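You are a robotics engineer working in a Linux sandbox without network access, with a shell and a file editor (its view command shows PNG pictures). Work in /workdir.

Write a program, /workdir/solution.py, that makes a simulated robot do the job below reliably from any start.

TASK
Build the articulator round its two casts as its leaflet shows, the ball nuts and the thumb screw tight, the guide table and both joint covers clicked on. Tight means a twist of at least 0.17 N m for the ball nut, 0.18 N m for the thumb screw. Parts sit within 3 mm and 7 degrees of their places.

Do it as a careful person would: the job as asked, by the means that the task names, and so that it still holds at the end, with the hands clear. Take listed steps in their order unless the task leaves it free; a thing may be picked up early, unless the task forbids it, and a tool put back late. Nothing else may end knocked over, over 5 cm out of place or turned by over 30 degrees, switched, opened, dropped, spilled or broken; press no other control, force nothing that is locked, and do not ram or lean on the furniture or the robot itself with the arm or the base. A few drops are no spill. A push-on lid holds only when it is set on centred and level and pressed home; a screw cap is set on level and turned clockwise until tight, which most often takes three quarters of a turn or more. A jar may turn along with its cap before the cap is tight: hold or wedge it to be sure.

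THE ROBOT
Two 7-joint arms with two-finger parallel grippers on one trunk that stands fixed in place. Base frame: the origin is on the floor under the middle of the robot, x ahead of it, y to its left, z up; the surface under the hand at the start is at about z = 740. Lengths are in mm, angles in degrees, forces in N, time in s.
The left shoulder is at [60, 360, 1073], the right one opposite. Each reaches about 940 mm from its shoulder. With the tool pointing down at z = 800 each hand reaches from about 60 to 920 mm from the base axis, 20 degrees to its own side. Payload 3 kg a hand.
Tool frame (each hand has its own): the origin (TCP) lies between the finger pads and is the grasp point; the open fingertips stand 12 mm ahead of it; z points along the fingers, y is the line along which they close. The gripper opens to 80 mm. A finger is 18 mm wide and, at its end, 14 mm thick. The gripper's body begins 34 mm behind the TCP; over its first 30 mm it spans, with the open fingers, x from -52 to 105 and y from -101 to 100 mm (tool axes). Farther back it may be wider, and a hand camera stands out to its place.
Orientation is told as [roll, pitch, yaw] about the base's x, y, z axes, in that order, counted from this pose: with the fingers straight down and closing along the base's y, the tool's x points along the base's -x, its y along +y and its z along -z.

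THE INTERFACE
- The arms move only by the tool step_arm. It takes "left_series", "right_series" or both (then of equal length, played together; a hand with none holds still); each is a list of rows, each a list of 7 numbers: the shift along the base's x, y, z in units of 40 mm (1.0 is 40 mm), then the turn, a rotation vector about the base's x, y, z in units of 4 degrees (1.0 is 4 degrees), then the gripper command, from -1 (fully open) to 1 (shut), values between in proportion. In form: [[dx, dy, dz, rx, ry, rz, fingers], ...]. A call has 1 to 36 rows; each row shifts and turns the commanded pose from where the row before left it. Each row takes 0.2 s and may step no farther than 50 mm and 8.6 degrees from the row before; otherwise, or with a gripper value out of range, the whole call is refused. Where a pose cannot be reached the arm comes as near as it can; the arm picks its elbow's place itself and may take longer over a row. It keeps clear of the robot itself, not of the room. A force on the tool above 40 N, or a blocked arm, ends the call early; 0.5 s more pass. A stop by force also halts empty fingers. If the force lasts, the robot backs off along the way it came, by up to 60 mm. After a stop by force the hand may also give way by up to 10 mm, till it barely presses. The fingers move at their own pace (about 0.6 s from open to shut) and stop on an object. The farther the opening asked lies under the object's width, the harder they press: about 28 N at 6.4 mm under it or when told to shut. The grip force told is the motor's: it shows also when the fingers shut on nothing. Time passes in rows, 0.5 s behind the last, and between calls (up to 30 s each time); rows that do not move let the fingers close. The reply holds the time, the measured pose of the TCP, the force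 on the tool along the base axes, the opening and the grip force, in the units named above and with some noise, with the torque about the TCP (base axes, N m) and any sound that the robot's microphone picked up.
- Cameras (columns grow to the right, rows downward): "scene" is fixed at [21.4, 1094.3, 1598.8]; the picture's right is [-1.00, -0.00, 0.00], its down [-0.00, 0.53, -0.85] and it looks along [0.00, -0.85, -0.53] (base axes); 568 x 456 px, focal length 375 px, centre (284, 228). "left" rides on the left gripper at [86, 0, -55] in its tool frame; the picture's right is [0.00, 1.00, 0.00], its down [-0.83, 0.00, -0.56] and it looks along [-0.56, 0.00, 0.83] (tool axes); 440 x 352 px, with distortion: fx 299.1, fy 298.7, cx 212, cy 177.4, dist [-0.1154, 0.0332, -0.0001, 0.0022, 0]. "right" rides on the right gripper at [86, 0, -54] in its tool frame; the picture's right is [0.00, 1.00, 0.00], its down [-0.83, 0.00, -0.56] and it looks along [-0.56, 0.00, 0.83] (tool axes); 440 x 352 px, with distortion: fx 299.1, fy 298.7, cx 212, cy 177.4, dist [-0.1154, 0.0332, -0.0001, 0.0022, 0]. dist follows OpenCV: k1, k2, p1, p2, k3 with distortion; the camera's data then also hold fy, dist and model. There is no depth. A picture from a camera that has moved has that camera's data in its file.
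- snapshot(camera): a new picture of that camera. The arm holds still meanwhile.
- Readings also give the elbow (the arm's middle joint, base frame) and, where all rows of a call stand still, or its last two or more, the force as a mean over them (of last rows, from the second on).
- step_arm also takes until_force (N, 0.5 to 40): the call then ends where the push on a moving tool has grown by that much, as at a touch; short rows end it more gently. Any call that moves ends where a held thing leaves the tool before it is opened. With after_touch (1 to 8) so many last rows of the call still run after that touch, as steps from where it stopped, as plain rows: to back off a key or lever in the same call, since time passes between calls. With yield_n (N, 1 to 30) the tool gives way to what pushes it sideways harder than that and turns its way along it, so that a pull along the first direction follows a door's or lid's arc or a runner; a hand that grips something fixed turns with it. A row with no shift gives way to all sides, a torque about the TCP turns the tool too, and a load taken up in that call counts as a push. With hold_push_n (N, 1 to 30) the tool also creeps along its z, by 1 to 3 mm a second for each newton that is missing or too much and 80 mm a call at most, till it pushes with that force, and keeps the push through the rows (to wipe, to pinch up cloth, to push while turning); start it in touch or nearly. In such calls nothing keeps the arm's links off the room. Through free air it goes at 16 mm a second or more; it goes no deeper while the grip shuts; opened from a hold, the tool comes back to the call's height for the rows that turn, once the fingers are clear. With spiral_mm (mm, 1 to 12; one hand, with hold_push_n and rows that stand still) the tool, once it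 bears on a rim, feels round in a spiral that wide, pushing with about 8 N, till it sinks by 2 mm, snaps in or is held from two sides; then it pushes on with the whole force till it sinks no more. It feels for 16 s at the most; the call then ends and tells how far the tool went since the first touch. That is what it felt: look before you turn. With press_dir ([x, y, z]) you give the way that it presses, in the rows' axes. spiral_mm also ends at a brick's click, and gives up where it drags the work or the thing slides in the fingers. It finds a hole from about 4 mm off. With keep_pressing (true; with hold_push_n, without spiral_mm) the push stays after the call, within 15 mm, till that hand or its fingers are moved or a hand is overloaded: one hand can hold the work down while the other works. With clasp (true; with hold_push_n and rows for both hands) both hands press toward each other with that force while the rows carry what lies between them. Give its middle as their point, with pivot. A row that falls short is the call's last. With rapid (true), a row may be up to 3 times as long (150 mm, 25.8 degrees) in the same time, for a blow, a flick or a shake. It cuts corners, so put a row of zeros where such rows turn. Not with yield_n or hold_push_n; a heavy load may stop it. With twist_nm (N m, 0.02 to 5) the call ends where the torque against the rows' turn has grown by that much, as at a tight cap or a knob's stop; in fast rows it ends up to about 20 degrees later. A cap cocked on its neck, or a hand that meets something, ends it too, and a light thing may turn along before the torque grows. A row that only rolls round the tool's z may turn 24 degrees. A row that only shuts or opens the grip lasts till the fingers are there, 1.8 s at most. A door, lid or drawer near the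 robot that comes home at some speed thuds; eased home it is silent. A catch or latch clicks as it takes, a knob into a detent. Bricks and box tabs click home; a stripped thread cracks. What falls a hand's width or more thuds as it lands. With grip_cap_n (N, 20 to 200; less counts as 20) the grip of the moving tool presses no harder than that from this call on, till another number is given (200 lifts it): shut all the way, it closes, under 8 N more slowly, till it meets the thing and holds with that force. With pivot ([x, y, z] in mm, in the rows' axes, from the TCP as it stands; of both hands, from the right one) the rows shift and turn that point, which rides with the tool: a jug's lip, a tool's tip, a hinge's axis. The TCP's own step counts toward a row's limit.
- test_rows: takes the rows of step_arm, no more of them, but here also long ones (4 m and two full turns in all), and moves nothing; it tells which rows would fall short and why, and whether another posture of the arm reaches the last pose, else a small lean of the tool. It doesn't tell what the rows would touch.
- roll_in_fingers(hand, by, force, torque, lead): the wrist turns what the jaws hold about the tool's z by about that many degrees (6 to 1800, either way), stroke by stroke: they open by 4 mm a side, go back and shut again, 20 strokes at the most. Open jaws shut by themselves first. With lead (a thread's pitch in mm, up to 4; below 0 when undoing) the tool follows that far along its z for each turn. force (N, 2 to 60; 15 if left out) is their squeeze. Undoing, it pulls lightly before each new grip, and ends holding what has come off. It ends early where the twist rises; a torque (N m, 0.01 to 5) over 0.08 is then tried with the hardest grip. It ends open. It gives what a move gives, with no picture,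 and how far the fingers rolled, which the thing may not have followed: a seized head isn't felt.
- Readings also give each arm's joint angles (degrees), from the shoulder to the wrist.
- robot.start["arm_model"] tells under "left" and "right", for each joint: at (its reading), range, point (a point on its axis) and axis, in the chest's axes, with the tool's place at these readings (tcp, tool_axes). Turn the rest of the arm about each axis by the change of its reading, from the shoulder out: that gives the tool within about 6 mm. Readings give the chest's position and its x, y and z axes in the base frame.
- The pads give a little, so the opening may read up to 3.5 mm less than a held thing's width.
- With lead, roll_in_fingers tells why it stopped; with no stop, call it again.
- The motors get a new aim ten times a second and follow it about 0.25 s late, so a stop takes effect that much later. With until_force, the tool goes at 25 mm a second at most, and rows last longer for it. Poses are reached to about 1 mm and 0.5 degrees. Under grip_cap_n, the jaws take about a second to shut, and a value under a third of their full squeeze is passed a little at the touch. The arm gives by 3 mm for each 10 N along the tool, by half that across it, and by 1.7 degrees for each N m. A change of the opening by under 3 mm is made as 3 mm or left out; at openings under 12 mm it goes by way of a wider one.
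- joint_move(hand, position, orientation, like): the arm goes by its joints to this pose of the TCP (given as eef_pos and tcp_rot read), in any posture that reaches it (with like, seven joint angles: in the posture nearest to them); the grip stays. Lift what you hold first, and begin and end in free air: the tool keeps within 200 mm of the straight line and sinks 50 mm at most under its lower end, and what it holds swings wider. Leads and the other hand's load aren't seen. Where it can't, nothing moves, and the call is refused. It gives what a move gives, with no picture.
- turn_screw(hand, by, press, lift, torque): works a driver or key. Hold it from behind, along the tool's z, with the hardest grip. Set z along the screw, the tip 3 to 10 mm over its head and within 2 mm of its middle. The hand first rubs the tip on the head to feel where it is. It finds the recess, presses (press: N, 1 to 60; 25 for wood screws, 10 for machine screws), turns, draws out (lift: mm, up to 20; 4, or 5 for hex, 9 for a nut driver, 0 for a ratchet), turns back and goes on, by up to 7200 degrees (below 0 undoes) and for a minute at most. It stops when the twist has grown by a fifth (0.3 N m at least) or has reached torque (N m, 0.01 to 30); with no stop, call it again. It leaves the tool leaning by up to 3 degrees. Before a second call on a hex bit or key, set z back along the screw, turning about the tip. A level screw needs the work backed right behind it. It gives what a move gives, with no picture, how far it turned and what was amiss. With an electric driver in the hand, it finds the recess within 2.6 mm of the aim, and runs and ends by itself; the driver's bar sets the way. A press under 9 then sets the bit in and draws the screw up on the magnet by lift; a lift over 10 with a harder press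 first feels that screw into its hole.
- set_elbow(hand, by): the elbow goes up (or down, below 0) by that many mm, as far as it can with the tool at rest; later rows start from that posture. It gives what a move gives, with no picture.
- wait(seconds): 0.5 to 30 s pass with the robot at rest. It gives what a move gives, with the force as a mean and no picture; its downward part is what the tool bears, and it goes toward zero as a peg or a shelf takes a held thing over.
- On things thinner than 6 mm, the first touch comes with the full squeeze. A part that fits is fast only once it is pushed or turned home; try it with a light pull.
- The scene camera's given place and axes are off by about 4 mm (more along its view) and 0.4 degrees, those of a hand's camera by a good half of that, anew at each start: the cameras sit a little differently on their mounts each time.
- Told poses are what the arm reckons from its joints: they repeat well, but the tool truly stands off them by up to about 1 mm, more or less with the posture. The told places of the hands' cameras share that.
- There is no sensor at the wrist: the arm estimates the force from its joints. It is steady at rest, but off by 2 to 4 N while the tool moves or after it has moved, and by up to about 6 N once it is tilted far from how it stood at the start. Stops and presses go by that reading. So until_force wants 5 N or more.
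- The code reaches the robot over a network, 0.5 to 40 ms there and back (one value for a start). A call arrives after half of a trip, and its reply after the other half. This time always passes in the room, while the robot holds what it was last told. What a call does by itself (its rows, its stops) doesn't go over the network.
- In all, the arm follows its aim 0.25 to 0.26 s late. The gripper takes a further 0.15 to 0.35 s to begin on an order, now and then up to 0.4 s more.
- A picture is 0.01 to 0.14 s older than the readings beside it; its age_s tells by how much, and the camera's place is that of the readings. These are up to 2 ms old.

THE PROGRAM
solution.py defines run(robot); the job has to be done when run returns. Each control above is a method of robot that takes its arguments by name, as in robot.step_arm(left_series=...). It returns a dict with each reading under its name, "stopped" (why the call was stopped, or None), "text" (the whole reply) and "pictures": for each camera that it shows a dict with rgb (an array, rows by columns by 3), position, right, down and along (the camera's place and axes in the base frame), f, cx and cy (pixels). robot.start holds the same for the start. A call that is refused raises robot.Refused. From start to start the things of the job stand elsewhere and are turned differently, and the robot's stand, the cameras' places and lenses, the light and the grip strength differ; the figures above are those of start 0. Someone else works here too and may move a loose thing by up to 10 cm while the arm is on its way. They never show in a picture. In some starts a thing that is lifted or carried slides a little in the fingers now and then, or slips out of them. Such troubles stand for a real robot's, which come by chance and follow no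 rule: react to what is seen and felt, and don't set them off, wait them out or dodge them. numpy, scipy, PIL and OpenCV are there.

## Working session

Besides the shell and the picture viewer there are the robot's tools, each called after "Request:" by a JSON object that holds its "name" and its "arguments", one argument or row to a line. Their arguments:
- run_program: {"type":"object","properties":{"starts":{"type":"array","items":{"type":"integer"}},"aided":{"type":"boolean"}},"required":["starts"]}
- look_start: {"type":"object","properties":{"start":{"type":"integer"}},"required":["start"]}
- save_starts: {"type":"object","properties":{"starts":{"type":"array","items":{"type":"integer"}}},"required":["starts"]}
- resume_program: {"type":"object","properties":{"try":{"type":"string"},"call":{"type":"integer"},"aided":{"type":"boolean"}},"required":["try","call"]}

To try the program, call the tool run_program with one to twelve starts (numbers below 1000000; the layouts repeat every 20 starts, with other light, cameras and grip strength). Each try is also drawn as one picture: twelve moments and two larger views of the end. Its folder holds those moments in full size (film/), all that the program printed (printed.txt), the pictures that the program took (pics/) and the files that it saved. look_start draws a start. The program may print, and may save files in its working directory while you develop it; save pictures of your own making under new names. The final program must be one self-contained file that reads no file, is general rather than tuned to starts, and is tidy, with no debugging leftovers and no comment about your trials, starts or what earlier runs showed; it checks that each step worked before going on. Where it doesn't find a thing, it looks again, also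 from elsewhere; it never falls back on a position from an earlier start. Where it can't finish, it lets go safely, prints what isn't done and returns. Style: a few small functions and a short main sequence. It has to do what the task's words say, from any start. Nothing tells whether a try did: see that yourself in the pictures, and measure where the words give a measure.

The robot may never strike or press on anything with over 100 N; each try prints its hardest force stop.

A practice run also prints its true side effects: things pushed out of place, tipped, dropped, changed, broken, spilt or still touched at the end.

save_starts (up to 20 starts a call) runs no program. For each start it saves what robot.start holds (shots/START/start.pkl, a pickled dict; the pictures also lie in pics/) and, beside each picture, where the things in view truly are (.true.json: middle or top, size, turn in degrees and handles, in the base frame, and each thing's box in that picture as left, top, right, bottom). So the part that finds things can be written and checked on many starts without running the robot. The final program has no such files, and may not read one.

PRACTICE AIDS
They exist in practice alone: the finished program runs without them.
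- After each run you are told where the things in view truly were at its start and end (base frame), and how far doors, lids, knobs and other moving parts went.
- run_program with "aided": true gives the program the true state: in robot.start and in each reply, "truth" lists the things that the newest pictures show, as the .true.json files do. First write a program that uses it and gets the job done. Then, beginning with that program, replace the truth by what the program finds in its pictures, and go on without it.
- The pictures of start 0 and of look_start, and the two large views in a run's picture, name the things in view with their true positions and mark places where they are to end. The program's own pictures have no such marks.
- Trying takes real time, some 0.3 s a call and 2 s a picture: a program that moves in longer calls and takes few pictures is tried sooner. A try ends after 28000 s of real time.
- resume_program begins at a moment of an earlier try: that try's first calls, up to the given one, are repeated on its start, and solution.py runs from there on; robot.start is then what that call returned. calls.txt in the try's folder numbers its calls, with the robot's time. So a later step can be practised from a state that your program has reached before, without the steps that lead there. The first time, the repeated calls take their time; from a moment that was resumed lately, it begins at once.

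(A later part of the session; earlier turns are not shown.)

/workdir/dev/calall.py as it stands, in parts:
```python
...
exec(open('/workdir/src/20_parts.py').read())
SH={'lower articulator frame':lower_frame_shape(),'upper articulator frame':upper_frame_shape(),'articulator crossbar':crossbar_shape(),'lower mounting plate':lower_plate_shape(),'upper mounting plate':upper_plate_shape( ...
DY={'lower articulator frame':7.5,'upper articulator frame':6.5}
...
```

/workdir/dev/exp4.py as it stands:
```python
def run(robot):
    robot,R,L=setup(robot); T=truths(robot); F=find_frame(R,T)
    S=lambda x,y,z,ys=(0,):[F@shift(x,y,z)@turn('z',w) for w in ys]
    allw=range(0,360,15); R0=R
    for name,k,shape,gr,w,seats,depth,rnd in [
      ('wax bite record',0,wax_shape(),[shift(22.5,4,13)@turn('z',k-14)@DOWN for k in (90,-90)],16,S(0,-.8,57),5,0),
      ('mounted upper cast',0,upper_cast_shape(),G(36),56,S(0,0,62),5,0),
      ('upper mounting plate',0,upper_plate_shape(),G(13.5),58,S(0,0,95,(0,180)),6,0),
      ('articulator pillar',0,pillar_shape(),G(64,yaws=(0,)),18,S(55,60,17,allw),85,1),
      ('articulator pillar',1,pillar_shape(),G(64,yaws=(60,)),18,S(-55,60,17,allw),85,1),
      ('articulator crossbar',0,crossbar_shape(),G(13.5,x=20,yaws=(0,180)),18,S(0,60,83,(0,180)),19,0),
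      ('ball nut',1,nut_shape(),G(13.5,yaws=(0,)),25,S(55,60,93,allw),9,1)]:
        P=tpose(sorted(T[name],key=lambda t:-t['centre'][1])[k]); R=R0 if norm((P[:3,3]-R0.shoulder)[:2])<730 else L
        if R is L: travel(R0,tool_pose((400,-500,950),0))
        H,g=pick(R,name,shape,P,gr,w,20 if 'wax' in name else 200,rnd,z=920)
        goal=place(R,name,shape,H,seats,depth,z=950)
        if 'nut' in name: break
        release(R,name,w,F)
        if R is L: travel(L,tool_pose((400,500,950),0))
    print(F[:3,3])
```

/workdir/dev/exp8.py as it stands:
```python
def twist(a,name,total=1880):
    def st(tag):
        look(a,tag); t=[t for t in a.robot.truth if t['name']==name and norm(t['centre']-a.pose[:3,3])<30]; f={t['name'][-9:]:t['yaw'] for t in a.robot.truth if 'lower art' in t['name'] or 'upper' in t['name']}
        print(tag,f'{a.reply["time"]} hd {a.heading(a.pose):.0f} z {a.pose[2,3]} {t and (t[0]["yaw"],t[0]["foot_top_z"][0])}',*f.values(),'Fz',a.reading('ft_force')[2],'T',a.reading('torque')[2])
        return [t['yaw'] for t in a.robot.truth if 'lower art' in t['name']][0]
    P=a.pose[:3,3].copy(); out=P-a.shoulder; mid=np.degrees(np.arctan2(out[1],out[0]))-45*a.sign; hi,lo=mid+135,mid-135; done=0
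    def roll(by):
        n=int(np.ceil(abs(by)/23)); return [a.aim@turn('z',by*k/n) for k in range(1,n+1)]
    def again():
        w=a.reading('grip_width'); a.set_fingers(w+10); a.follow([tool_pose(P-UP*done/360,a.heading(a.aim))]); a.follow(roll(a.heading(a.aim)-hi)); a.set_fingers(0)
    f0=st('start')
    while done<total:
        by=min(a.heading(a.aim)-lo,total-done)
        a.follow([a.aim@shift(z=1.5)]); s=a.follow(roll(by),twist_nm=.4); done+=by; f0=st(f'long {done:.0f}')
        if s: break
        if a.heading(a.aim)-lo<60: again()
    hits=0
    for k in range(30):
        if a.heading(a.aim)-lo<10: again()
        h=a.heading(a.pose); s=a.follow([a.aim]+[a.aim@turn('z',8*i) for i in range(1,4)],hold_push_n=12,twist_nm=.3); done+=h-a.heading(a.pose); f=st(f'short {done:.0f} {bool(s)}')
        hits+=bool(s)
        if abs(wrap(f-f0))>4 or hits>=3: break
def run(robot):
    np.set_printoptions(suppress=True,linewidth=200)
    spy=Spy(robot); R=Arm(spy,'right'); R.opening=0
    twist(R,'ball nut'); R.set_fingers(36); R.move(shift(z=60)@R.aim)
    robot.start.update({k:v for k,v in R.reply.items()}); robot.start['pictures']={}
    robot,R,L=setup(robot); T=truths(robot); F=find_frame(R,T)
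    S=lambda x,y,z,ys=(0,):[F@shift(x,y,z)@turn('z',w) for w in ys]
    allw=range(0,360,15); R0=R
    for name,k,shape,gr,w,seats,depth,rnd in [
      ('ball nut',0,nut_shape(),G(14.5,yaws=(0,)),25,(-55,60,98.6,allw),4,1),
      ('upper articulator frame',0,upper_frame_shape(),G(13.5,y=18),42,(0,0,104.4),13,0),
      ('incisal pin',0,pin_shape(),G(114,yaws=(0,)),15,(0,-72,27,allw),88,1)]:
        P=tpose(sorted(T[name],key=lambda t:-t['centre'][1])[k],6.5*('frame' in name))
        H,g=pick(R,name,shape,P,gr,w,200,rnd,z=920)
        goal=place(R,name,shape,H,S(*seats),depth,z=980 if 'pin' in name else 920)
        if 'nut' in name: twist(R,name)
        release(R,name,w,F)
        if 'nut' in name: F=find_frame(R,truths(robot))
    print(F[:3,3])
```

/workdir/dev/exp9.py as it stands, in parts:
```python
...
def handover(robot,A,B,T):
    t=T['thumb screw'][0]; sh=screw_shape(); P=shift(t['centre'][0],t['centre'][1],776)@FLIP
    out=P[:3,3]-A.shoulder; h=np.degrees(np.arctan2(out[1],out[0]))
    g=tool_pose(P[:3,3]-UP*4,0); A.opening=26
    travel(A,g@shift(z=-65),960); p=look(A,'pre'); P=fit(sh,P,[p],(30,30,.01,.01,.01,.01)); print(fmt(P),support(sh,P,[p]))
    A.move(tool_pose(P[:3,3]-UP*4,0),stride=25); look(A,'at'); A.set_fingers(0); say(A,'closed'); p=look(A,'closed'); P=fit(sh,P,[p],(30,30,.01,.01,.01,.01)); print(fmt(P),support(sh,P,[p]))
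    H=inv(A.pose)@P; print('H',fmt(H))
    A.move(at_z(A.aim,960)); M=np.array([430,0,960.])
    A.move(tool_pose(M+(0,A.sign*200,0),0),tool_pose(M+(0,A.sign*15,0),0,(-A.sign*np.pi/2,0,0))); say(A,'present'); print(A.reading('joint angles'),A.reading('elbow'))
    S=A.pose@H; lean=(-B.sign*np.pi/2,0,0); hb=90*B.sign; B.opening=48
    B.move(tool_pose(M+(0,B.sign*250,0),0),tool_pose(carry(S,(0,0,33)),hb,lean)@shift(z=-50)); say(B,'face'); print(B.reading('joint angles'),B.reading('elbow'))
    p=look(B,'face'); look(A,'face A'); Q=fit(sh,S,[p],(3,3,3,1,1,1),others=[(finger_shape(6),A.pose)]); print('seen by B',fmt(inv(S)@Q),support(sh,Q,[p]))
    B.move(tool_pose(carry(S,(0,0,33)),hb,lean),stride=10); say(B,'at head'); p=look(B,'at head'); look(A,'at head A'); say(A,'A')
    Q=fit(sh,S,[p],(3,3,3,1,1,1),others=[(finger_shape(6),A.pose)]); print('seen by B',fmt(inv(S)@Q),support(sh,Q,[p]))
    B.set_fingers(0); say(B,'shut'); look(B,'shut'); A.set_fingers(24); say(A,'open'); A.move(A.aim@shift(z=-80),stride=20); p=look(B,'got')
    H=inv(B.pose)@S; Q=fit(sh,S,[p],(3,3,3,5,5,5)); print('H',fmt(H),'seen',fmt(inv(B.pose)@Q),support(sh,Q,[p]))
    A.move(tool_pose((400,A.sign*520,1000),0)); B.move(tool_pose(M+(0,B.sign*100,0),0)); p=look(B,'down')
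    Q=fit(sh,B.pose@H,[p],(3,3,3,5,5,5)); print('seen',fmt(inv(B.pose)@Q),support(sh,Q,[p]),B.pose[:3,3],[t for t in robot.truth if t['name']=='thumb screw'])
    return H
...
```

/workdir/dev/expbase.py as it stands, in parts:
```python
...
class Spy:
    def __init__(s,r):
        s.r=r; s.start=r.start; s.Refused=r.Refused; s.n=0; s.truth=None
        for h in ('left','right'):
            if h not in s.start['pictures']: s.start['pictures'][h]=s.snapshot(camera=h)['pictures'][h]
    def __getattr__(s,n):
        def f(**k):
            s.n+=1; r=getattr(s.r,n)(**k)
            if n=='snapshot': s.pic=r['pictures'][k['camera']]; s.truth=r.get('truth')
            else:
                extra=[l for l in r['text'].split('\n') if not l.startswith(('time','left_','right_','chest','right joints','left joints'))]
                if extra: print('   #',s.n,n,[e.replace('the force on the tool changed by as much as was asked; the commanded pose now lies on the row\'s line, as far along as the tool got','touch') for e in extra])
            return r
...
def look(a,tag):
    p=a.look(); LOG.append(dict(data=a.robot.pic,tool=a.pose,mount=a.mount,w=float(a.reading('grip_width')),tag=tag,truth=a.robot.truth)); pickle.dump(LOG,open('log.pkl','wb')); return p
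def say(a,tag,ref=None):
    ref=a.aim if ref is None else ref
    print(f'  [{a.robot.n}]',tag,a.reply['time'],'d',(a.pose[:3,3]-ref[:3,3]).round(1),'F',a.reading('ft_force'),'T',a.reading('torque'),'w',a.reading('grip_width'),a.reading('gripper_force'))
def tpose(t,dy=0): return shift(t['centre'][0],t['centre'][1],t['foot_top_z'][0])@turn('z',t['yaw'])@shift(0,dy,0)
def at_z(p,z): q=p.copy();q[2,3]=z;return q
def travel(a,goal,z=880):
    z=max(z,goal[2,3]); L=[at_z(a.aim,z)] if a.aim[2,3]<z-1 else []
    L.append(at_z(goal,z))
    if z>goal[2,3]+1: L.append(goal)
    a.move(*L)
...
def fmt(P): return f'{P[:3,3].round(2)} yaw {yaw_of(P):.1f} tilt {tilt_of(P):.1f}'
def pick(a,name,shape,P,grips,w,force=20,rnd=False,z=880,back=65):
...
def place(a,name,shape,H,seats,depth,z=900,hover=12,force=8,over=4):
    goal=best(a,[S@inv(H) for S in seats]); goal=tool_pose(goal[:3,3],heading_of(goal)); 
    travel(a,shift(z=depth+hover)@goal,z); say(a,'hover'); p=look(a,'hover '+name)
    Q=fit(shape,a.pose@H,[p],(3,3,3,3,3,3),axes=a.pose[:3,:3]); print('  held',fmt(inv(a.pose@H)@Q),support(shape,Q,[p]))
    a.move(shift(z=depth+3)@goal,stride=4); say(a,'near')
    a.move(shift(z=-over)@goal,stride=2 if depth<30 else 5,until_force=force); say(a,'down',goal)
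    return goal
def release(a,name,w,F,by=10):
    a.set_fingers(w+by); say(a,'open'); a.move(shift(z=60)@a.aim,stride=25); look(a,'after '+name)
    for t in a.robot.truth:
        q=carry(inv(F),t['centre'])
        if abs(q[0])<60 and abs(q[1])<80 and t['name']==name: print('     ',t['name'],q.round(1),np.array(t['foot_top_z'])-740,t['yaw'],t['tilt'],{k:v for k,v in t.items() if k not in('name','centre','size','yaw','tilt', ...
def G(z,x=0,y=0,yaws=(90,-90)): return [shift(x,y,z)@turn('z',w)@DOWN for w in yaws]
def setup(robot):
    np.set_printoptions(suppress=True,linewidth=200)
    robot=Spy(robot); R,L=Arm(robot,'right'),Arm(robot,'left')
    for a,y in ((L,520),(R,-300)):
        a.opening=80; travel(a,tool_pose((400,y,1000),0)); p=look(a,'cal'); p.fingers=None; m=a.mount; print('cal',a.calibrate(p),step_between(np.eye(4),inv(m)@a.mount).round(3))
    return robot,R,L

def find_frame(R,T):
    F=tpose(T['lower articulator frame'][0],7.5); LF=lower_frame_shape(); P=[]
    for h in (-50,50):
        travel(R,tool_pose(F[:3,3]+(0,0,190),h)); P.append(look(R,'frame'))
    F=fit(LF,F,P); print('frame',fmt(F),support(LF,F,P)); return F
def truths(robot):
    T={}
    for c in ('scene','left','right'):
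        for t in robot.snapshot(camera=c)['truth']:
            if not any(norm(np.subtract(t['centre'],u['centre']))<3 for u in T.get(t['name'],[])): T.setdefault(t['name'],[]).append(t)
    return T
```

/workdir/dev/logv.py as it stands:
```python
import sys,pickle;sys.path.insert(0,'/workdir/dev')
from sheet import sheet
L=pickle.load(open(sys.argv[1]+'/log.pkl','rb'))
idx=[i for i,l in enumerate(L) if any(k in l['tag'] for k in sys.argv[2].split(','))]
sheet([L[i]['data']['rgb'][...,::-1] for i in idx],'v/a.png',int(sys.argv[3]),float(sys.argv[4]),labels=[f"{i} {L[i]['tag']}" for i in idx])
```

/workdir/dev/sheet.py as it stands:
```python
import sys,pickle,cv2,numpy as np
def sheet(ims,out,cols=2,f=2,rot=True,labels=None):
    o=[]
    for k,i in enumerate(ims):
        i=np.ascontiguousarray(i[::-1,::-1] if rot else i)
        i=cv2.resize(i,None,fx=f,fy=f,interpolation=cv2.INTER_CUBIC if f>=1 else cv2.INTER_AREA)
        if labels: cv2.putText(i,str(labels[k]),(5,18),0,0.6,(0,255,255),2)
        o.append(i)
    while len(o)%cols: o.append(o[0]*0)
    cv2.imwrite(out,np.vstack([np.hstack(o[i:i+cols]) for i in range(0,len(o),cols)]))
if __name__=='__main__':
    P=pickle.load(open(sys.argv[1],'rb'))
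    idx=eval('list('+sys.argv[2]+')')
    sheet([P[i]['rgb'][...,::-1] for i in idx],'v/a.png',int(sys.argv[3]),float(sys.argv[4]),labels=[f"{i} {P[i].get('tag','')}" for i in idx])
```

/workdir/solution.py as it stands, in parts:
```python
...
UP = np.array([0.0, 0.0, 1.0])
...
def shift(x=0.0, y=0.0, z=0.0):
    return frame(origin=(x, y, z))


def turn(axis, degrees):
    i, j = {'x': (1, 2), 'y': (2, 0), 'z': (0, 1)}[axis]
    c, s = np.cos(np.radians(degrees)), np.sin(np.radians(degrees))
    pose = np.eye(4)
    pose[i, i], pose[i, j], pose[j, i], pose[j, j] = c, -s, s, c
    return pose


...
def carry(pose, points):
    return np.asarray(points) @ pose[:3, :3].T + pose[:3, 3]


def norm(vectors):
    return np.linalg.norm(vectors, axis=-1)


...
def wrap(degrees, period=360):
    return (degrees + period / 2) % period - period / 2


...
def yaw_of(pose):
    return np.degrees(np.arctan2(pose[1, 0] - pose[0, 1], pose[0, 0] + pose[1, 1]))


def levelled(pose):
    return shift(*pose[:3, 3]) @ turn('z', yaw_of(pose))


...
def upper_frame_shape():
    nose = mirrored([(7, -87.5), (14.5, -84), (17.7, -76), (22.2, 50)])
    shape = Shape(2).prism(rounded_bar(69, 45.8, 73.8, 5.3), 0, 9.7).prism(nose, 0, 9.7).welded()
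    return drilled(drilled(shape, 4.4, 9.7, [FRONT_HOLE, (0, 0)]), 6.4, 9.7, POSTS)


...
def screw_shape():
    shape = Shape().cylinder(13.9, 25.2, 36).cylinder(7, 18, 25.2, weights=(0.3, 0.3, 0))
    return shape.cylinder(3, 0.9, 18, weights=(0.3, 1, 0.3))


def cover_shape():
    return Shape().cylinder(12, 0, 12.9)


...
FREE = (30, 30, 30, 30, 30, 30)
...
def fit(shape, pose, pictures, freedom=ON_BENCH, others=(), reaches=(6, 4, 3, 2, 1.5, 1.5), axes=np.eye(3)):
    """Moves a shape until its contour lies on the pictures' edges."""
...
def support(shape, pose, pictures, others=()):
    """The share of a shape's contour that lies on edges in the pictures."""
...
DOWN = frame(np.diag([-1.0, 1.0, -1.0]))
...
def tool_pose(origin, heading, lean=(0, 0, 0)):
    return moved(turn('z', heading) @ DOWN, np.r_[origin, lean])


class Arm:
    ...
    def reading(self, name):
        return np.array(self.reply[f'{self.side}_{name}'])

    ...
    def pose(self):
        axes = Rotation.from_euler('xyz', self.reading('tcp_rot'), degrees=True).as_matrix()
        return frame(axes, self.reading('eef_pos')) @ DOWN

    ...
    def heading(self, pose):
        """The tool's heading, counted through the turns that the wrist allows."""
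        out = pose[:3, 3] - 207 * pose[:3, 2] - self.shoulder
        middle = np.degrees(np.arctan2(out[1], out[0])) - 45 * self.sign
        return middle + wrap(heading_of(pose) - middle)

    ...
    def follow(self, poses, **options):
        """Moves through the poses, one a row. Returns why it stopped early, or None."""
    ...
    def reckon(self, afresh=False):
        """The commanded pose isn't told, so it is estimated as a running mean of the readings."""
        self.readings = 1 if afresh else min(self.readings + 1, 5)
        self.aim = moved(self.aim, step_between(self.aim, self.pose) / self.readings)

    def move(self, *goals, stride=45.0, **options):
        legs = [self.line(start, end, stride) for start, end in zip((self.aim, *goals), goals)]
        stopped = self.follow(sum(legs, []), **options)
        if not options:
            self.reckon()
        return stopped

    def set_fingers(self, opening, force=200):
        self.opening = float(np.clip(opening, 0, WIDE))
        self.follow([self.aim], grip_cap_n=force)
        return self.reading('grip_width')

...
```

View /workdir/v/a.png

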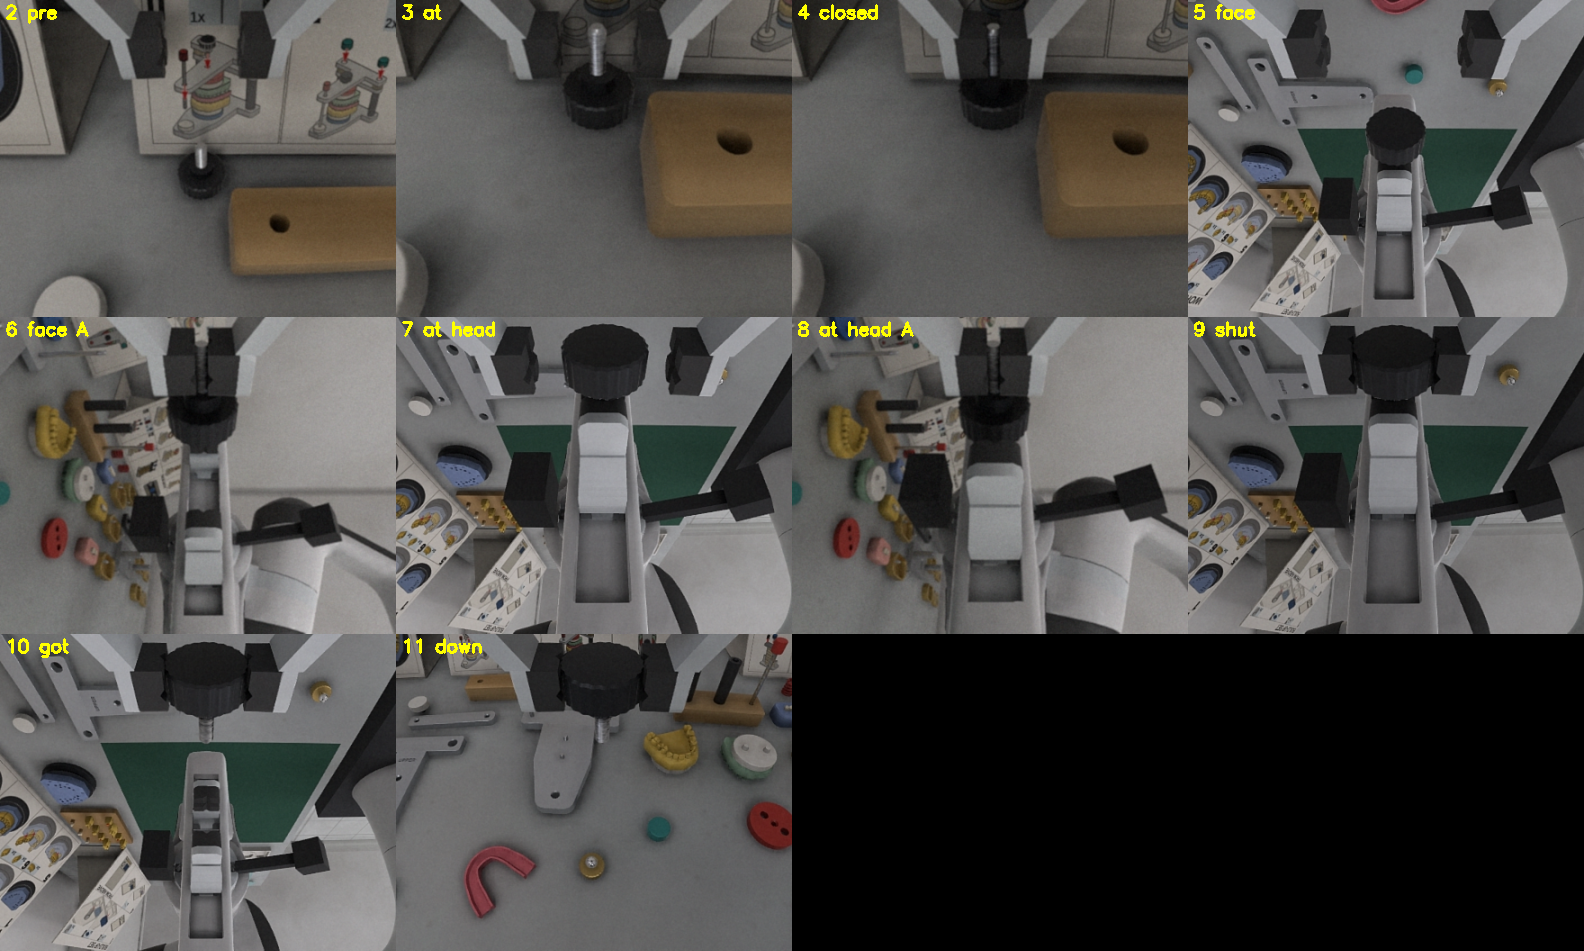

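```bash
cd /workdir; sed '/^def run/,$d' dev/exp9.py > dev/exp10.py; cat >> dev/exp10.py <<'E'
def st(a,tag,name='thumb screw'):
    look(a,tag); T=a.robot.truth; t=[t for t in T if t['name']==name and norm(t['centre']-a.pose[:3,3])<40]; f={t['name'][:9]:(t['yaw'],t['foot_top_z'][0]) for t in T if 'lower art' in t['name'] or 'upper' in t['name']}
    print(f'[{a.robot.n}]',tag,f'{a.reply["time"]} hd {a.heading(a.pose):.0f} z {a.pose[2,3]} w {a.reading("grip_width")} {t and (t[0]["yaw"],t[0]["foot_top_z"][0],t[0]["tilt"])}',*f.values(),'Fz',a.reading('ft_force')[2],'T',a.reading('torque')[2])
    return [t['yaw'] for t in T if 'lower art' in t['name'] or 'upper mounting' in t['name']]
def run(robot):
    np.set_printoptions(suppress=True,linewidth=200)
    robot=Spy(robot); R=Arm(robot,'right'); R.move(at_z(R.aim,1000)); robot.start.update(R.reply); robot.start['pictures']={}
    robot,R,L=setup(robot.r); T=truths(robot)
    U=tpose(T['upper articulator frame'][0],6.5); U[2,3]=844.4; P=[]
    for h in (-50,50):
        travel(R,tool_pose(U[:3,3]+(0,0,110),h)); P.append(look(R,'frame'))
    U=fit(upper_frame_shape(),U,P,FREE); print('upper',fmt(U),support(upper_frame_shape(),U,P)); F=at_z(levelled(U),740)
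    travel(R,tool_pose((400,-400,1000),0))
    H=handover(robot,L,R,T); H=shift(z=H[2,3])@DOWN; a=R
    out=F[:3,3]-a.shoulder; mid=np.degrees(np.arctan2(out[1],out[0]))-45*a.sign
    front=yaw_of(F)-90; print('front',front,'mid',mid)
    h0=mid+wrap(front+180-mid); hi,lo=h0+45,h0-45
    goal=place(R,'screw',screw_shape(),H,[shift(*F[:2,3],740+102)@turn('z',hi)],12,z=980,over=6)
    f0=st(a,'start'); P=a.pose[:3,3].copy(); done=0
    def roll(by,step=23):
        n=int(np.ceil(abs(by)/step)); return [a.aim@turn('z',by*k/n) for k in range(1,n+1)]
    for k in range(40):
        s=a.follow([a.aim@shift(z=1.5)]); s=a.follow(roll(90,15),twist_nm=.22); done+=90; f=st(a,f'{done} {bool(s)}')
        if s or abs(wrap(np.subtract(f,f0))).max()>8: break
        a.set_fingers(38); a.follow([tool_pose(P-UP*done/360,a.heading(a.aim))]); a.follow(roll(a.heading(a.aim)-hi)); a.set_fingers(0)
    release(R,'thumb screw',28,F)
    for k,x in enumerate((55,-55)):
        P=tpose(T['joint cover'][k]); H,g=pick(R,'joint cover',cover_shape(),P,G(14,yaws=(0,)),24,200,1,z=960)
        goal=place(R,'cover',cover_shape(),H,[shift(*carry(F,(x,60,114.4)))@turn('z',h0)],3,z=960); st(a,'cover','joint cover')
        for push in (10,20,30):
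            a.follow([a.aim]*6,hold_push_n=push); snap='heard' in a.reply['text']; st(a,f'push {push}','joint cover')
            if snap: break
        a.follow([shift(z=.3*push)@a.aim]); a.reckon(True); say(a,'unloaded'); release(R,'joint cover',24,F)
E
cat src/[1-4]*.py dev/expbase.py dev/exp10.py > solution.py
```

```text
(no output)
```

Request:
{"name": "resume_program", "arguments": {
  "try": "023_start4",
  "call": 348,
  "aided": true
}}

```text
start 4: the program ran to its end; ended at 603 s after 101 calls; force stops 0; side effects: none; picture: runs/025_start4/film.png
truly, at the start (base frame, mm): lower articulator frame middle [581.0, -52.0, 791.0], turned -94.0 degrees; articulator pillar middle [680.0, -227.0, 799.0], turned -94.0 degrees; articulator pillar middle [677.0, -277.0, 799.0], turned -94.0 degrees; articulator crossbar middle [661.0, 125.0, 745.0], turned -87.0 degrees; lower mounting plate middle [727.0, -106.0, 747.0], turned -133.0 degrees; mounted lower cast middle [585.0, -194.0, 757.0], turned -74.0 degrees; wax bite record middle [430.0, 10.0, 744.0], turned 138.0 degrees; mounted upper cast middle [571.0, -293.0, 759.0], turned -97.0 degrees; upper mounting plate middle [481.0, -297.0, 745.0], turned -141.0 degrees; upper articulator frame middle [541.0, 161.0, 745.0], turned -90.0 degrees; incisal pin middle [673.0, -325.0, 804.0], turned -94.0 degrees; ball nut middle [281.0, 144.0, 752.0], turned 43.0 degrees; ball nut middle [437.0, -89.0, 752.0], turned -42.0 degrees; incisal guide table middle [692.0, 188.0, 749.0], turned -126.0 degrees; thumb screw middle [768.0, 130.0, 758.0], turned -33.0 degrees; joint cover middle [403.0, 123.0, 747.0], turned 119.0 degrees
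truly, at the end (base frame, mm): lower articulator frame middle [593.0, -31.0, 791.0], turned -118.0 degrees; articulator pillar middle [627.0, -111.0, 790.0], turned -93.0 degrees; articulator pillar middle [679.0, -14.0, 790.0], turned -153.0 degrees; articulator crossbar middle [653.0, -63.0, 828.0], turned -118.0 degrees; lower mounting plate middle [600.0, -34.0, 764.0], turned -119.0 degrees; mounted lower cast middle [599.0, -34.0, 783.0], turned -122.0 degrees; wax bite record middle [598.0, -33.0, 801.0], turned -123.0 degrees; mounted upper cast middle [600.0, -34.0, 821.0], turned -123.0 degrees; upper mounting plate middle [600.0, -35.0, 840.0], turned -121.0 degrees; upper articulator frame middle [595.0, -32.0, 850.0], turned -118.0 degrees; incisal pin middle [536.0, -1.0, 827.0], turned -74.0 degrees; ball nut middle [678.0, -14.0, 846.0], turned -106.0 degrees; ball nut middle [627.0, -111.0, 845.0], turned 142.0 degrees; incisal guide table middle [536.0, -1.0, 758.0], turned -170.0 degrees; thumb screw middle [600.0, -35.0, 860.0], turned -46.0 degrees; joint cover middle [627.0, -111.0, 862.0], turned 91.0 degrees
08 -0.36  0.4 ] yaw 0.0 tilt 0.2
  [68] hover 569.7 d [-0.4 -0.  -0.5] F [ 0.3  0.4 -0.7] T [ 0.07 -0.12 -0.11] w 24.2 32.9
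  held [ 0.89  0.17 -0.6 ] yaw 0.0 tilt 1.1 0.5567355937170159
  [70] near 571.2 d [-0.2 -0.4 -0.2] F [0.7 0.9 0.3] T [ 0.09 -0.07  0.01] w 24.2 33.2
   # 71 step_arm ['stopped in row 6 (right hand): touch']
  [71] down 572.9 d [ 0.2 -0.4  2. ] F [0.4 0.8 0.6] T [ 0.07  0.08 -0.16] w 24.2 32.6
[72] cover 572.9 hd -28 z 870.0 w 24.2 (91.0, 856.0, 0) (-118.0, 740.0) (-123.0, 802.0) (-121.0, 835.0) (-118.0, 844.0) Fz 0.6 T -0.16
[74] push 10 574.7 hd -28 z 869.7 w 24.2 (91.0, 856.0, 0) (-118.0, 740.0) (-123.0, 802.0) (-121.0, 835.0) (-118.0, 845.0) Fz 10.4 T -0.1
   # 75 step_arm ['heard: snap']
[76] push 20 576.5 hd -28 z 868.7 w 24.2 (91.0, 855.0, 0) (-118.0, 740.0) (-123.0, 802.0) (-121.0, 835.0) (-118.0, 845.0) Fz 19.3 T -0.12
  [77] unloaded 577.2 d [0. 0. 0.] F [1.1 1.5 7.1] T [ 0.11  0.19 -0.15] w 24.2 33.4
  [78] open 578.6 d [-0.1 -0.1  0. ] F [ 0.7  0.8 -0.4] T [ 0.13  0.13 -0.1 ] w 34.3 0.1
      joint cover [ 55.3  60.7 122. ] [115. 129.] 91.0 0 {}
PICK joint cover
  seen [ 476.71 -160.97  740.  ] yaw 0.0 tilt 0.0 0.6158536060312968
  [83] at grip 585.7 d [-0.1  0.1 -0.4] F [-0.1  0.2  0.1] T [ 0.02 -0.18  0.03] w 44.2 0.2
  [85] closed 587.4 d [-0.2  0.1 -0.4] F [0.  0.  0.2] T [ 0.04 -0.17  0.03] w 24.0 32.7
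  closed [ 476.84 -160.83  740.  ] yaw 0.0 tilt 0.0 0.4595006082233681 in hand [ 0.37 -0.01  0.6 ] yaw -0.2 tilt 0.1
  [87] hover 592.4 d [ 0.4  0.2 -0.4] F [0.  0.7 0.8] T [ 0.08 -0.11  0.  ] w 24.0 33.0
  held [ 0.59 -0.08 -0.39] yaw 0.1 tilt 0.7 0.5478887875731288
  [89] near 594.0 d [ 0.5  0.3 -0.4] F [-0.1  0.5  0.7] T [ 0.03 -0.05  0.1 ] w 24.0 33.2
   # 90 step_arm ['stopped in row 6 (right hand): touch']
  [90] down 595.7 d [0.7 0.6 2.1] F [-0.2  1.1  0.4] T [-0.07 -0.12  0.1 ] w 24.0 33.1
[91] cover 595.7 hd -28 z 869.9 w 24.0 [] (-118.0, 740.0) (-123.0, 802.0) (-121.0, 835.0) (-118.0, 844.0) Fz 0.4 T 0.1
[93] push 10 597.5 hd -28 z 869.6 w 24.0 [] (-118.0, 740.0) (-123.0, 802.0) (-121.0, 835.0) (-118.0, 845.0) Fz 9.1 T 0.06
   # 94 step_arm ['heard: snap']
[95] push 20 599.3 hd -28 z 868.2 w 24.0 [] (-118.0, 740.0) (-123.0, 802.0) (-121.0, 835.0) (-118.0, 845.0) Fz 21.0 T 0.11
  [96] unloaded 600.1 d [0. 0. 0.] F [-3.6 -0.4  8.8] T [ 0.06 -0.08  0.06] w 24.0 32.9
  [97] open 601.7 d [-0.1 -0.1  0. ] F [-0.5  0.8  0. ] T [ 0.08 -0.11  0.07] w 34.1 0.0
      joint cover [ 54.5  60.2 122. ] [115. 129.] 91.0 0 {}
```

```bash
cd /workdir; cut -c1-220 runs/025_start4/printed.txt | head -50; python dev/logv.py runs/025_start4 "start,False,True,after,push" 4 0.8
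```

```text
cal 0.8171892625639531 [-1.12   0.156  4.718 -0.     0.     0.004]
cal 0.8297409220385641 [ 0.253  0.694  7.402 -0.     0.    -0.   ]
upper [599.48 -34.6  844.73] yaw -118.1 tilt 0.4 0.6712029932707995
[768.83 130.5  776.  ] yaw -69.6 tilt 180.0 0.5368638125858504
  [19] closed 502.7 d [-0.   0.2  0.4] F [ 0.2 -0.5  0.6] T [-0.05 -0.05  0.05] w 4.4 33.1
[769.48 130.72 776.  ] yaw -102.6 tilt 180.0 0.5117016440268768
H [-0.68  0.01 -3.5 ] yaw -180.0 tilt 0.2
  [22] present 509.8 d [0.4 0.3 0.4] F [ 3.4 -3.1  0.3] T [ 0.02  0.3  -0.32] w 4.4 33.2
[ 38.   11.6 -15.8 146.5 112.2  84.  -68.1] [ 185.   291.  1367.2]
  [23] face 516.4 d [ 0.4  1.  -0.4] F [ 1.2 -4.7 -2.4] T [ 0.11  0.11 -0.39] w 48.0 0.1
[-101.   -22.   116.3  149.9  113.3  101.8   25.3] [ 162.1 -224.  1352.2]
seen by B [-1.4  -0.47 -2.04] yaw 0.0 tilt 0.2 0.5799993155941957
  [26] at head 518.4 d [ 0.6  1.2 -0.7] F [ 1.  -4.9 -2.3] T [ 0.04  0.06 -0.27] w 48.0 0.0
  [28] A 509.8 d [0.4 0.3 0.4] F [ 3.4 -3.1  0.3] T [ 0.02  0.3  -0.32] w 4.4 33.2
seen by B [-1.54 -0.76 -2.16] yaw -0.0 tilt 0.7 0.4127748644042187
  [29] shut 519.8 d [-0.3  1.  -0.9] F [-0.8 -5.  -2. ] T [ 0.13  0.17 -0.08] w 26.4 32.7
  [31] open 520.8 d [0.1 0.3 0.6] F [ 2.8 -2.9  0.3] T [ 0.07  0.17 -0.1 ] w 23.5 0.1
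H [ 1.41  0.18 31.7 ] yaw 90.1 tilt 179.5 seen [ 2.39 -0.66 31.91] yaw -98.8 tilt 178.4 0.2927001742685982
seen [ 2.4  -0.83 31.39] yaw -124.8 tilt 177.8 0.2957839080195377 [430.2 -98.2 959.4] [{'name': 'thumb screw', 'centre': [429.0, -99.0, 944.0], 'size': [28.0, 28.0, 36.0], 'yaw': 124.0, 'tilt': 1, 'foot_top_z': [926.0, 9
front -208.06977939092178 mid 76.11259657261876
  [37] hover 534.7 d [-0.1  0.7 -0.3] F [-0.6  0.3  0.2] T [ 0.09 -0.13  0.1 ] w 26.4 33.3
  held [ 0.18 -0.55 -0.24] yaw -0.0 tilt 0.9 0.18067712681954712
  [39] near 536.2 d [-0.1  1.  -0. ] F [-0.6  0.8  1.7] T [-0.03 -0.04 -0.02] w 26.4 32.9
   # 40 step_arm ['stopped in row 11 (right hand): touch']
  [40] down 539.0 d [0.1 0.9 2. ] F [ 0.2  1.3 -0.4] T [0.01 0.15 0.17] w 26.4 33.1
[41] start 539.0 hd 17 z 875.7 w 26.4 (139.0, 842.0, 0) (-118.0, 740.0) (-123.0, 802.0) (-123.0, 835.0) (-118.0, 844.0) Fz -0.4 T 0.17
[44] 90 False 541.5 hd -73 z 875.4 w 26.4 (50.0, 842.0, 1) (-118.0, 740.0) (-125.0, 802.0) (-127.0, 835.0) (-119.0, 845.0) Fz 4.0 T 0.17
[51] 180 False 549.0 hd -73 z 875.1 w 26.4 (-39.0, 842.0, 0) (-118.0, 740.0) (-126.0, 802.0) (-127.0, 835.0) (-119.0, 844.0) Fz 3.9 T -0.1
   # 57 step_arm ['stopped in row 2 (right hand): the torque grew by the amount asked; the commanded pose is now the measured one']
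[58] 270 True 555.4 hd 10 z 874.9 w 26.4 (-46.0, 842.0, 0) (-118.0, 740.0) (-123.0, 802.0) (-121.0, 835.0) (-118.0, 845.0) Fz 0.0 T 0.04
  [59] open 556.6 d [ 0.  -0.1  0. ] F [-0.6  0.6 -0.3] T [ 0.34 -0.06  0.03] w 37.4 0.1
      thumb screw [  0.1   0.6 120. ] [102. 138.] -46.0 0 {}
PICK joint cover
  seen [402.27 122.85 740.  ] yaw 0.0 tilt 0.0 0.6222744039643815
  [64] at grip 563.7 d [ 0.   0.3 -0.3] F [-0.9  1.1  0.8] T [ 0.03 -0.14  0.09] w 43.6 0.0
  [66] closed 564.9 d [ 0.   0.3 -0.3] F [-0.9  1.1  0.8] T [ 0.03 -0.14  0.09] w 24.2 33.1
  closed [402.36 122.99 740.  ] yaw 0.0 tilt 0.0 0.41347539156679025 in hand [ 0.08 -0.36  0.4 ] yaw 0.0 tilt 0.2
  [68] hover 569.7 d [-0.4 -0.  -0.5] F [ 0.3  0.4 -0.7] T [ 0.07 -0.12 -0.11] w 24.2 32.9
  held [ 0.89  0.17 -0.6 ] yaw 0.0 tilt 1.1 0.5567355937170159
  [70] near 571.2 d [-0.2 -0.4 -0.2] F [0.7 0.9 0.3] T [ 0.09 -0.07  0.01] w 24.2 33.2
   # 71 step_arm ['stopped in row 6 (right hand): touch']
  [71] down 572.9 d [ 0.2 -0.4  2. ] F [0.4 0.8 0.6] T [ 0.07  0.08 -0.16] w 24.2 32.6
[72] cover 572.9 hd -28 z 870.0 w 24.2 (91.0, 856.0, 0) (-118.0, 740.0) (-123.0, 802.0) (-121.0, 835.0) (-118.0, 844.0) Fz 0.6 T -0.16
[74] push 10 574.7 hd -28 z 869.7 w 24.2 (91.0, 856.0, 0) (-118.0, 740.0) (-123.0, 802.0) (-121.0, 835.0) (-118.0, 845.0) Fz 10.4 T -0.1
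   # 75 step_arm ['heard: snap']
[76] push 20 576.5 hd -28 z 868.7 w 24.2 (91.0, 855.0, 0) (-118.0, 740.0) (-123.0, 802.0) (-121.0, 835.0) (-118.0, 845.0) Fz 19.3 T -0.12
  [77] unloaded 577.2 d [0. 0. 0.] F [1.1 1.5 7.1] T [ 0.11  0.19 -0.15] w 24.2 33.4
  [78] open 578.6 d [-0.1 -0.1  0. ] F [ 0.7  0.8 -0.4] T [ 0.13  0.13 -0.1 ] w 34.3 0.1
      joint cover [ 55.3  60.7 122. ] [115. 129.] 91.0 0 {}
PICK joint cover
```

View /workdir/v/a.png

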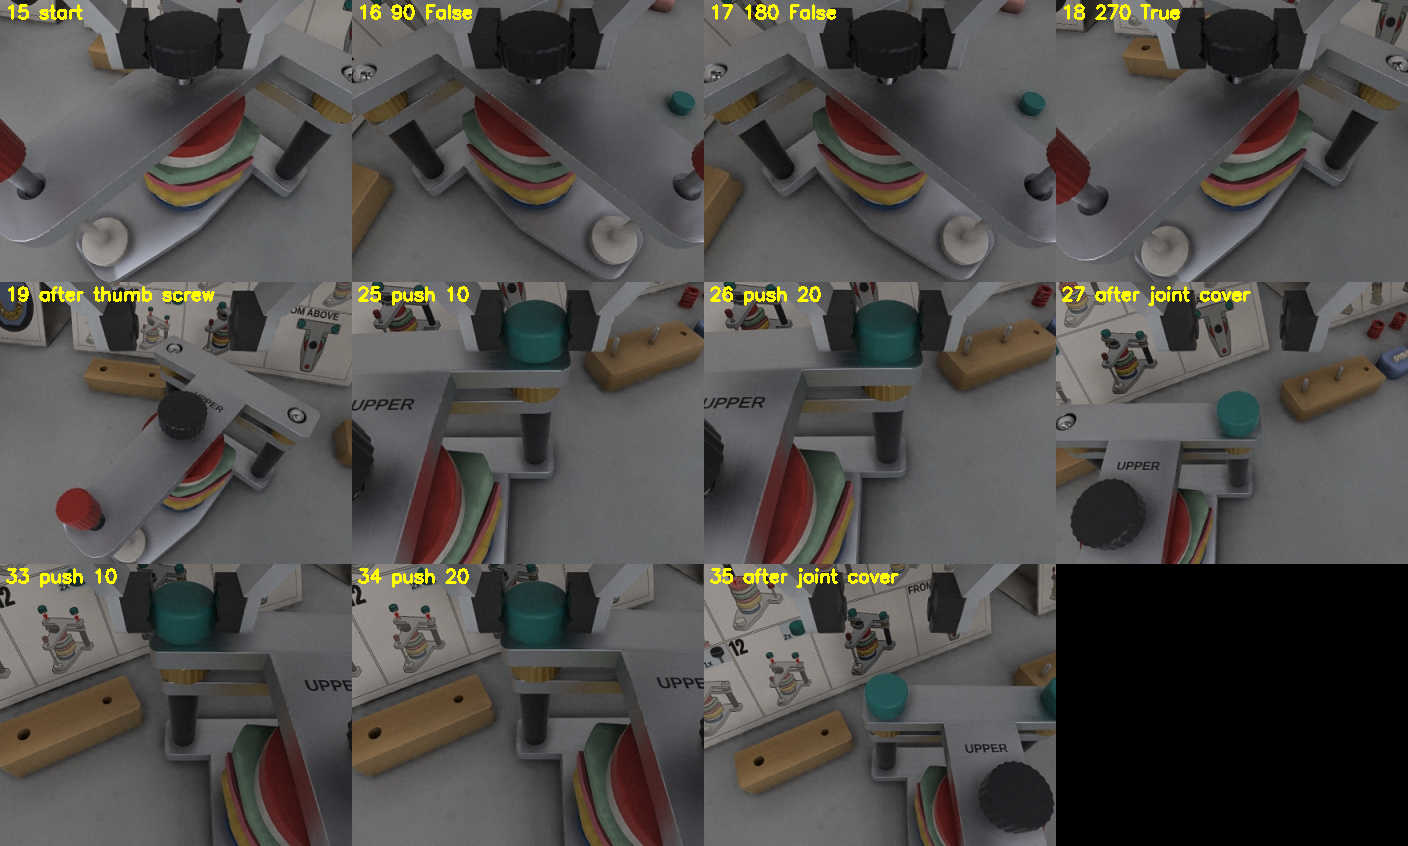

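```bash
cd /workdir
sed '/^def run/,$d' dev/exp10.py > dev/exp11.py; cat >> dev/exp11.py <<'E'
def run(robot):
    np.set_printoptions(suppress=True,linewidth=200)
    robot=Spy(robot); R=Arm(robot,'right'); R.move(at_z(R.aim,1000)); robot.start.update(R.reply); robot.start['pictures']={}
    robot,R,L=setup(robot.r); T=truths(robot)
    F=shift(599.5,-34.6,740)@turn('z',-118.1)
    travel(R,tool_pose((400,-400,1000),0))
    H=handover(robot,L,R,T); H=shift(z=H[2,3])@DOWN; a=R
    out=F[:3,3]-a.shoulder; mid=np.degrees(np.arctan2(out[1],out[0]))-45*a.sign; hi,lo=mid+135,mid-135
    goal=place(R,'screw',screw_shape(),H,[shift(*F[:2,3],740+102)@turn('z',hi)],12,z=980,over=6)
    f0=st(a,'start'); P=a.pose[:3,3].copy(); done=0
    def roll(by,step=23):
        n=int(np.ceil(abs(by)/step)); return [a.aim@turn('z',by*k/n) for k in range(1,n+1)]
    hits=0
    for k in range(40):
        by=min(a.heading(a.aim)-lo,max(1750-done,30)); h=a.heading(a.pose)
        a.follow([tool_pose(P-UP*(done/360+1.5),a.heading(a.aim))]); s=a.follow(roll(by,23 if by>30 else 10),twist_nm=.35); done+=h-a.heading(a.pose); f=st(a,f'{done:.0f} {bool(s)}')
        hits+=bool(s)
        if hits>=3 or abs(wrap(np.subtract(f,f0))).max()>10: break
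        if a.heading(a.aim)-lo<10:
            a.set_fingers(38); a.follow([tool_pose(P-UP*done/360,a.heading(a.aim))]); a.follow(roll(a.heading(a.aim)-hi)); a.set_fingers(0)
    release(R,'thumb screw',28,F)
    for t in sum(truths(robot).values(),[]):
        if norm((t['centre']-F[:3,3])[:2])<15: print(t['name'],t['yaw'],t['foot_top_z'])
E
cat src/[1-4]*.py dev/expbase.py dev/exp11.py > solution.py
```

```text
(no output)
```

Request:
{"name": "resume_program", "arguments": {
  "try": "023_start4",
  "call": 348,
  "aided": true
}}

```text
start 4: the program ran to its end; ended at 650 s after 149 calls; force stops 0; side effects: none; picture: runs/026_start4/film.png
truly, at the start (base frame, mm): lower articulator frame middle [581.0, -52.0, 791.0], turned -94.0 degrees; articulator pillar middle [680.0, -227.0, 799.0], turned -94.0 degrees; articulator pillar middle [677.0, -277.0, 799.0], turned -94.0 degrees; articulator crossbar middle [661.0, 125.0, 745.0], turned -87.0 degrees; lower mounting plate middle [727.0, -106.0, 747.0], turned -133.0 degrees; mounted lower cast middle [585.0, -194.0, 757.0], turned -74.0 degrees; wax bite record middle [430.0, 10.0, 744.0], turned 138.0 degrees; mounted upper cast middle [571.0, -293.0, 759.0], turned -97.0 degrees; upper mounting plate middle [481.0, -297.0, 745.0], turned -141.0 degrees; upper articulator frame middle [541.0, 161.0, 745.0], turned -90.0 degrees; incisal pin middle [673.0, -325.0, 804.0], turned -94.0 degrees; ball nut middle [281.0, 144.0, 752.0], turned 43.0 degrees; ball nut middle [437.0, -89.0, 752.0], turned -42.0 degrees; incisal guide table middle [692.0, 188.0, 749.0], turned -126.0 degrees; thumb screw middle [768.0, 130.0, 758.0], turned -33.0 degrees; joint cover middle [403.0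, 123.0, 747.0], turned 119.0 degrees
truly, at the end (base frame, mm): lower articulator frame middle [594.0, -30.0, 791.0], turned -125.0 degrees; mounted lower cast middle [599.0, -34.0, 783.0], turned -129.0 degrees; wax bite record middle [599.0, -34.0, 801.0], turned -132.0 degrees; mounted upper cast middle [601.0, -35.0, 822.0], turned -134.0 degrees; upper mounting plate middle [601.0, -36.0, 840.0], turned -136.0 degrees; upper articulator frame middle [595.0, -31.0, 850.0], turned -124.0 degrees; incisal pin middle [541.0, 6.0, 827.0], turned -84.0 degrees; ball nut middle [681.0, -23.0, 846.0], turned -113.0 degrees; ball nut middle [618.0, -114.0, 845.0], turned 136.0 degrees; incisal guide table middle [541.0, 6.0, 758.0], turned -177.0 degrees; thumb screw middle [600.0, -36.0, 855.0], turned -70.0 degrees; joint cover middle [403.0, 123.0, 747.0], turned 119.0 degrees; joint cover middle [477.0, -161.0, 747.0], turned 93.0 degrees; screw rack middle [730.0, 60.0, 753.0], turned -90.0 degrees; articulator leaflet middle [881.0, -40.0, 873.0], turned -90.0 degrees; pillar rack middle [677.0, -277.0, 763.0], turned -94.0 degrees
 w 26.4 (-115.0, 837.0, 0) (-118.0, 740.0) (-127.0, 802.0) (-130.0, 835.0) (-118.0, 844.0) Fz 3.2 T 0.06
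[104] 1921 False 619.0 hd 181 z 870.7 w 26.4 (-145.0, 837.0, 0) (-118.0, 740.0) (-127.0, 802.0) (-130.0, 835.0) (-118.0, 844.0) Fz 1.8 T 0.15
[107] 1951 False 620.9 hd 151 z 870.6 w 26.4 (-176.0, 837.0, 0) (-118.0, 740.0) (-127.0, 802.0) (-130.0, 835.0) (-118.0, 844.0) Fz 1.5 T -0.12
[110] 1981 False 622.8 hd 121 z 870.6 w 26.4 (155.0, 837.0, 0) (-118.0, 740.0) (-127.0, 802.0) (-130.0, 835.0) (-118.0, 844.0) Fz 1.4 T -0.12
[113] 2011 False 625.1 hd 91 z 870.5 w 26.4 (124.0, 837.0, 0) (-118.0, 740.0) (-127.0, 802.0) (-130.0, 835.0) (-118.0, 844.0) Fz 2.3 T -0.03
[116] 2041 False 627.1 hd 61 z 870.4 w 26.4 (94.0, 837.0, 0) (-118.0, 740.0) (-127.0, 802.0) (-130.0, 835.0) (-118.0, 844.0) Fz 1.5 T 0.17
[119] 2071 False 629.0 hd 31 z 870.1 w 26.4 (64.0, 837.0, 0) (-118.0, 740.0) (-127.0, 802.0) (-130.0, 835.0) (-118.0, 844.0) Fz 2.8 T -0.05
[122] 2102 False 630.9 hd 1 z 870.0 w 26.4 (34.0, 837.0, 0) (-118.0, 740.0) (-127.0, 802.0) (-130.0, 835.0) (-118.0, 844.0) Fz 1.9 T -0.04
[125] 2131 False 632.9 hd -29 z 870.0 w 26.4 (4.0, 837.0, 0) (-118.0, 740.0) (-127.0, 802.0) (-130.0, 835.0) (-118.0, 844.0) Fz 1.9 T -0.06
[128] 2161 False 634.8 hd -59 z 870.0 w 26.4 (-26.0, 837.0, 1) (-118.0, 740.0) (-127.0, 802.0) (-130.0, 835.0) (-118.0, 844.0) Fz 5.0 T 0.1
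[135] 2191 False 643.1 hd 182 z 869.9 w 26.4 (-55.0, 836.0, 0) (-118.0, 740.0) (-127.0, 802.0) (-130.0, 835.0) (-119.0, 844.0) Fz 1.0 T 0.07
   # 137 step_arm ['stopped in row 3 (right hand): the torque grew by the amount asked; the commanded pose is now the measured one']
[138] 2202 True 644.9 hd 170 z 870.0 w 26.4 (-66.0, 836.0, 1) (-120.0, 740.0) (-130.0, 802.0) (-132.0, 835.0) (-120.0, 844.0) Fz 0.4 T -0.36
   # 140 step_arm ['stopped in row 2 (right hand): the torque grew by the amount asked; the commanded pose is now the measured one']
[141] 2206 True 646.7 hd 166 z 870.0 w 26.4 (-70.0, 836.0, 1) (-125.0, 740.0) (-134.0, 802.0) (-136.0, 835.0) (-124.0, 844.0) Fz -0.2 T -0.16
  [142] open 647.9 d [ 0.  -0.1  0. ] F [ 0.  -0.2 -0.8] T [ 0.19  0.01 -0.12] w 38.5 0.0
      thumb screw [  1.    1.1 115. ] [ 96. 133.] -70.0 0 {}
lower articulator frame -125.0 [740.0, 842.0]
mounted lower cast -129.0 [766.0, 800.0]
wax bite record -132.0 [796.0, 806.0]
mounted upper cast -134.0 [802.0, 841.0]
upper mounting plate -136.0 [835.0, 845.0]
upper articulator frame -124.0 [844.0, 855.0]
thumb screw -70.0 [836.0, 873.0]
```

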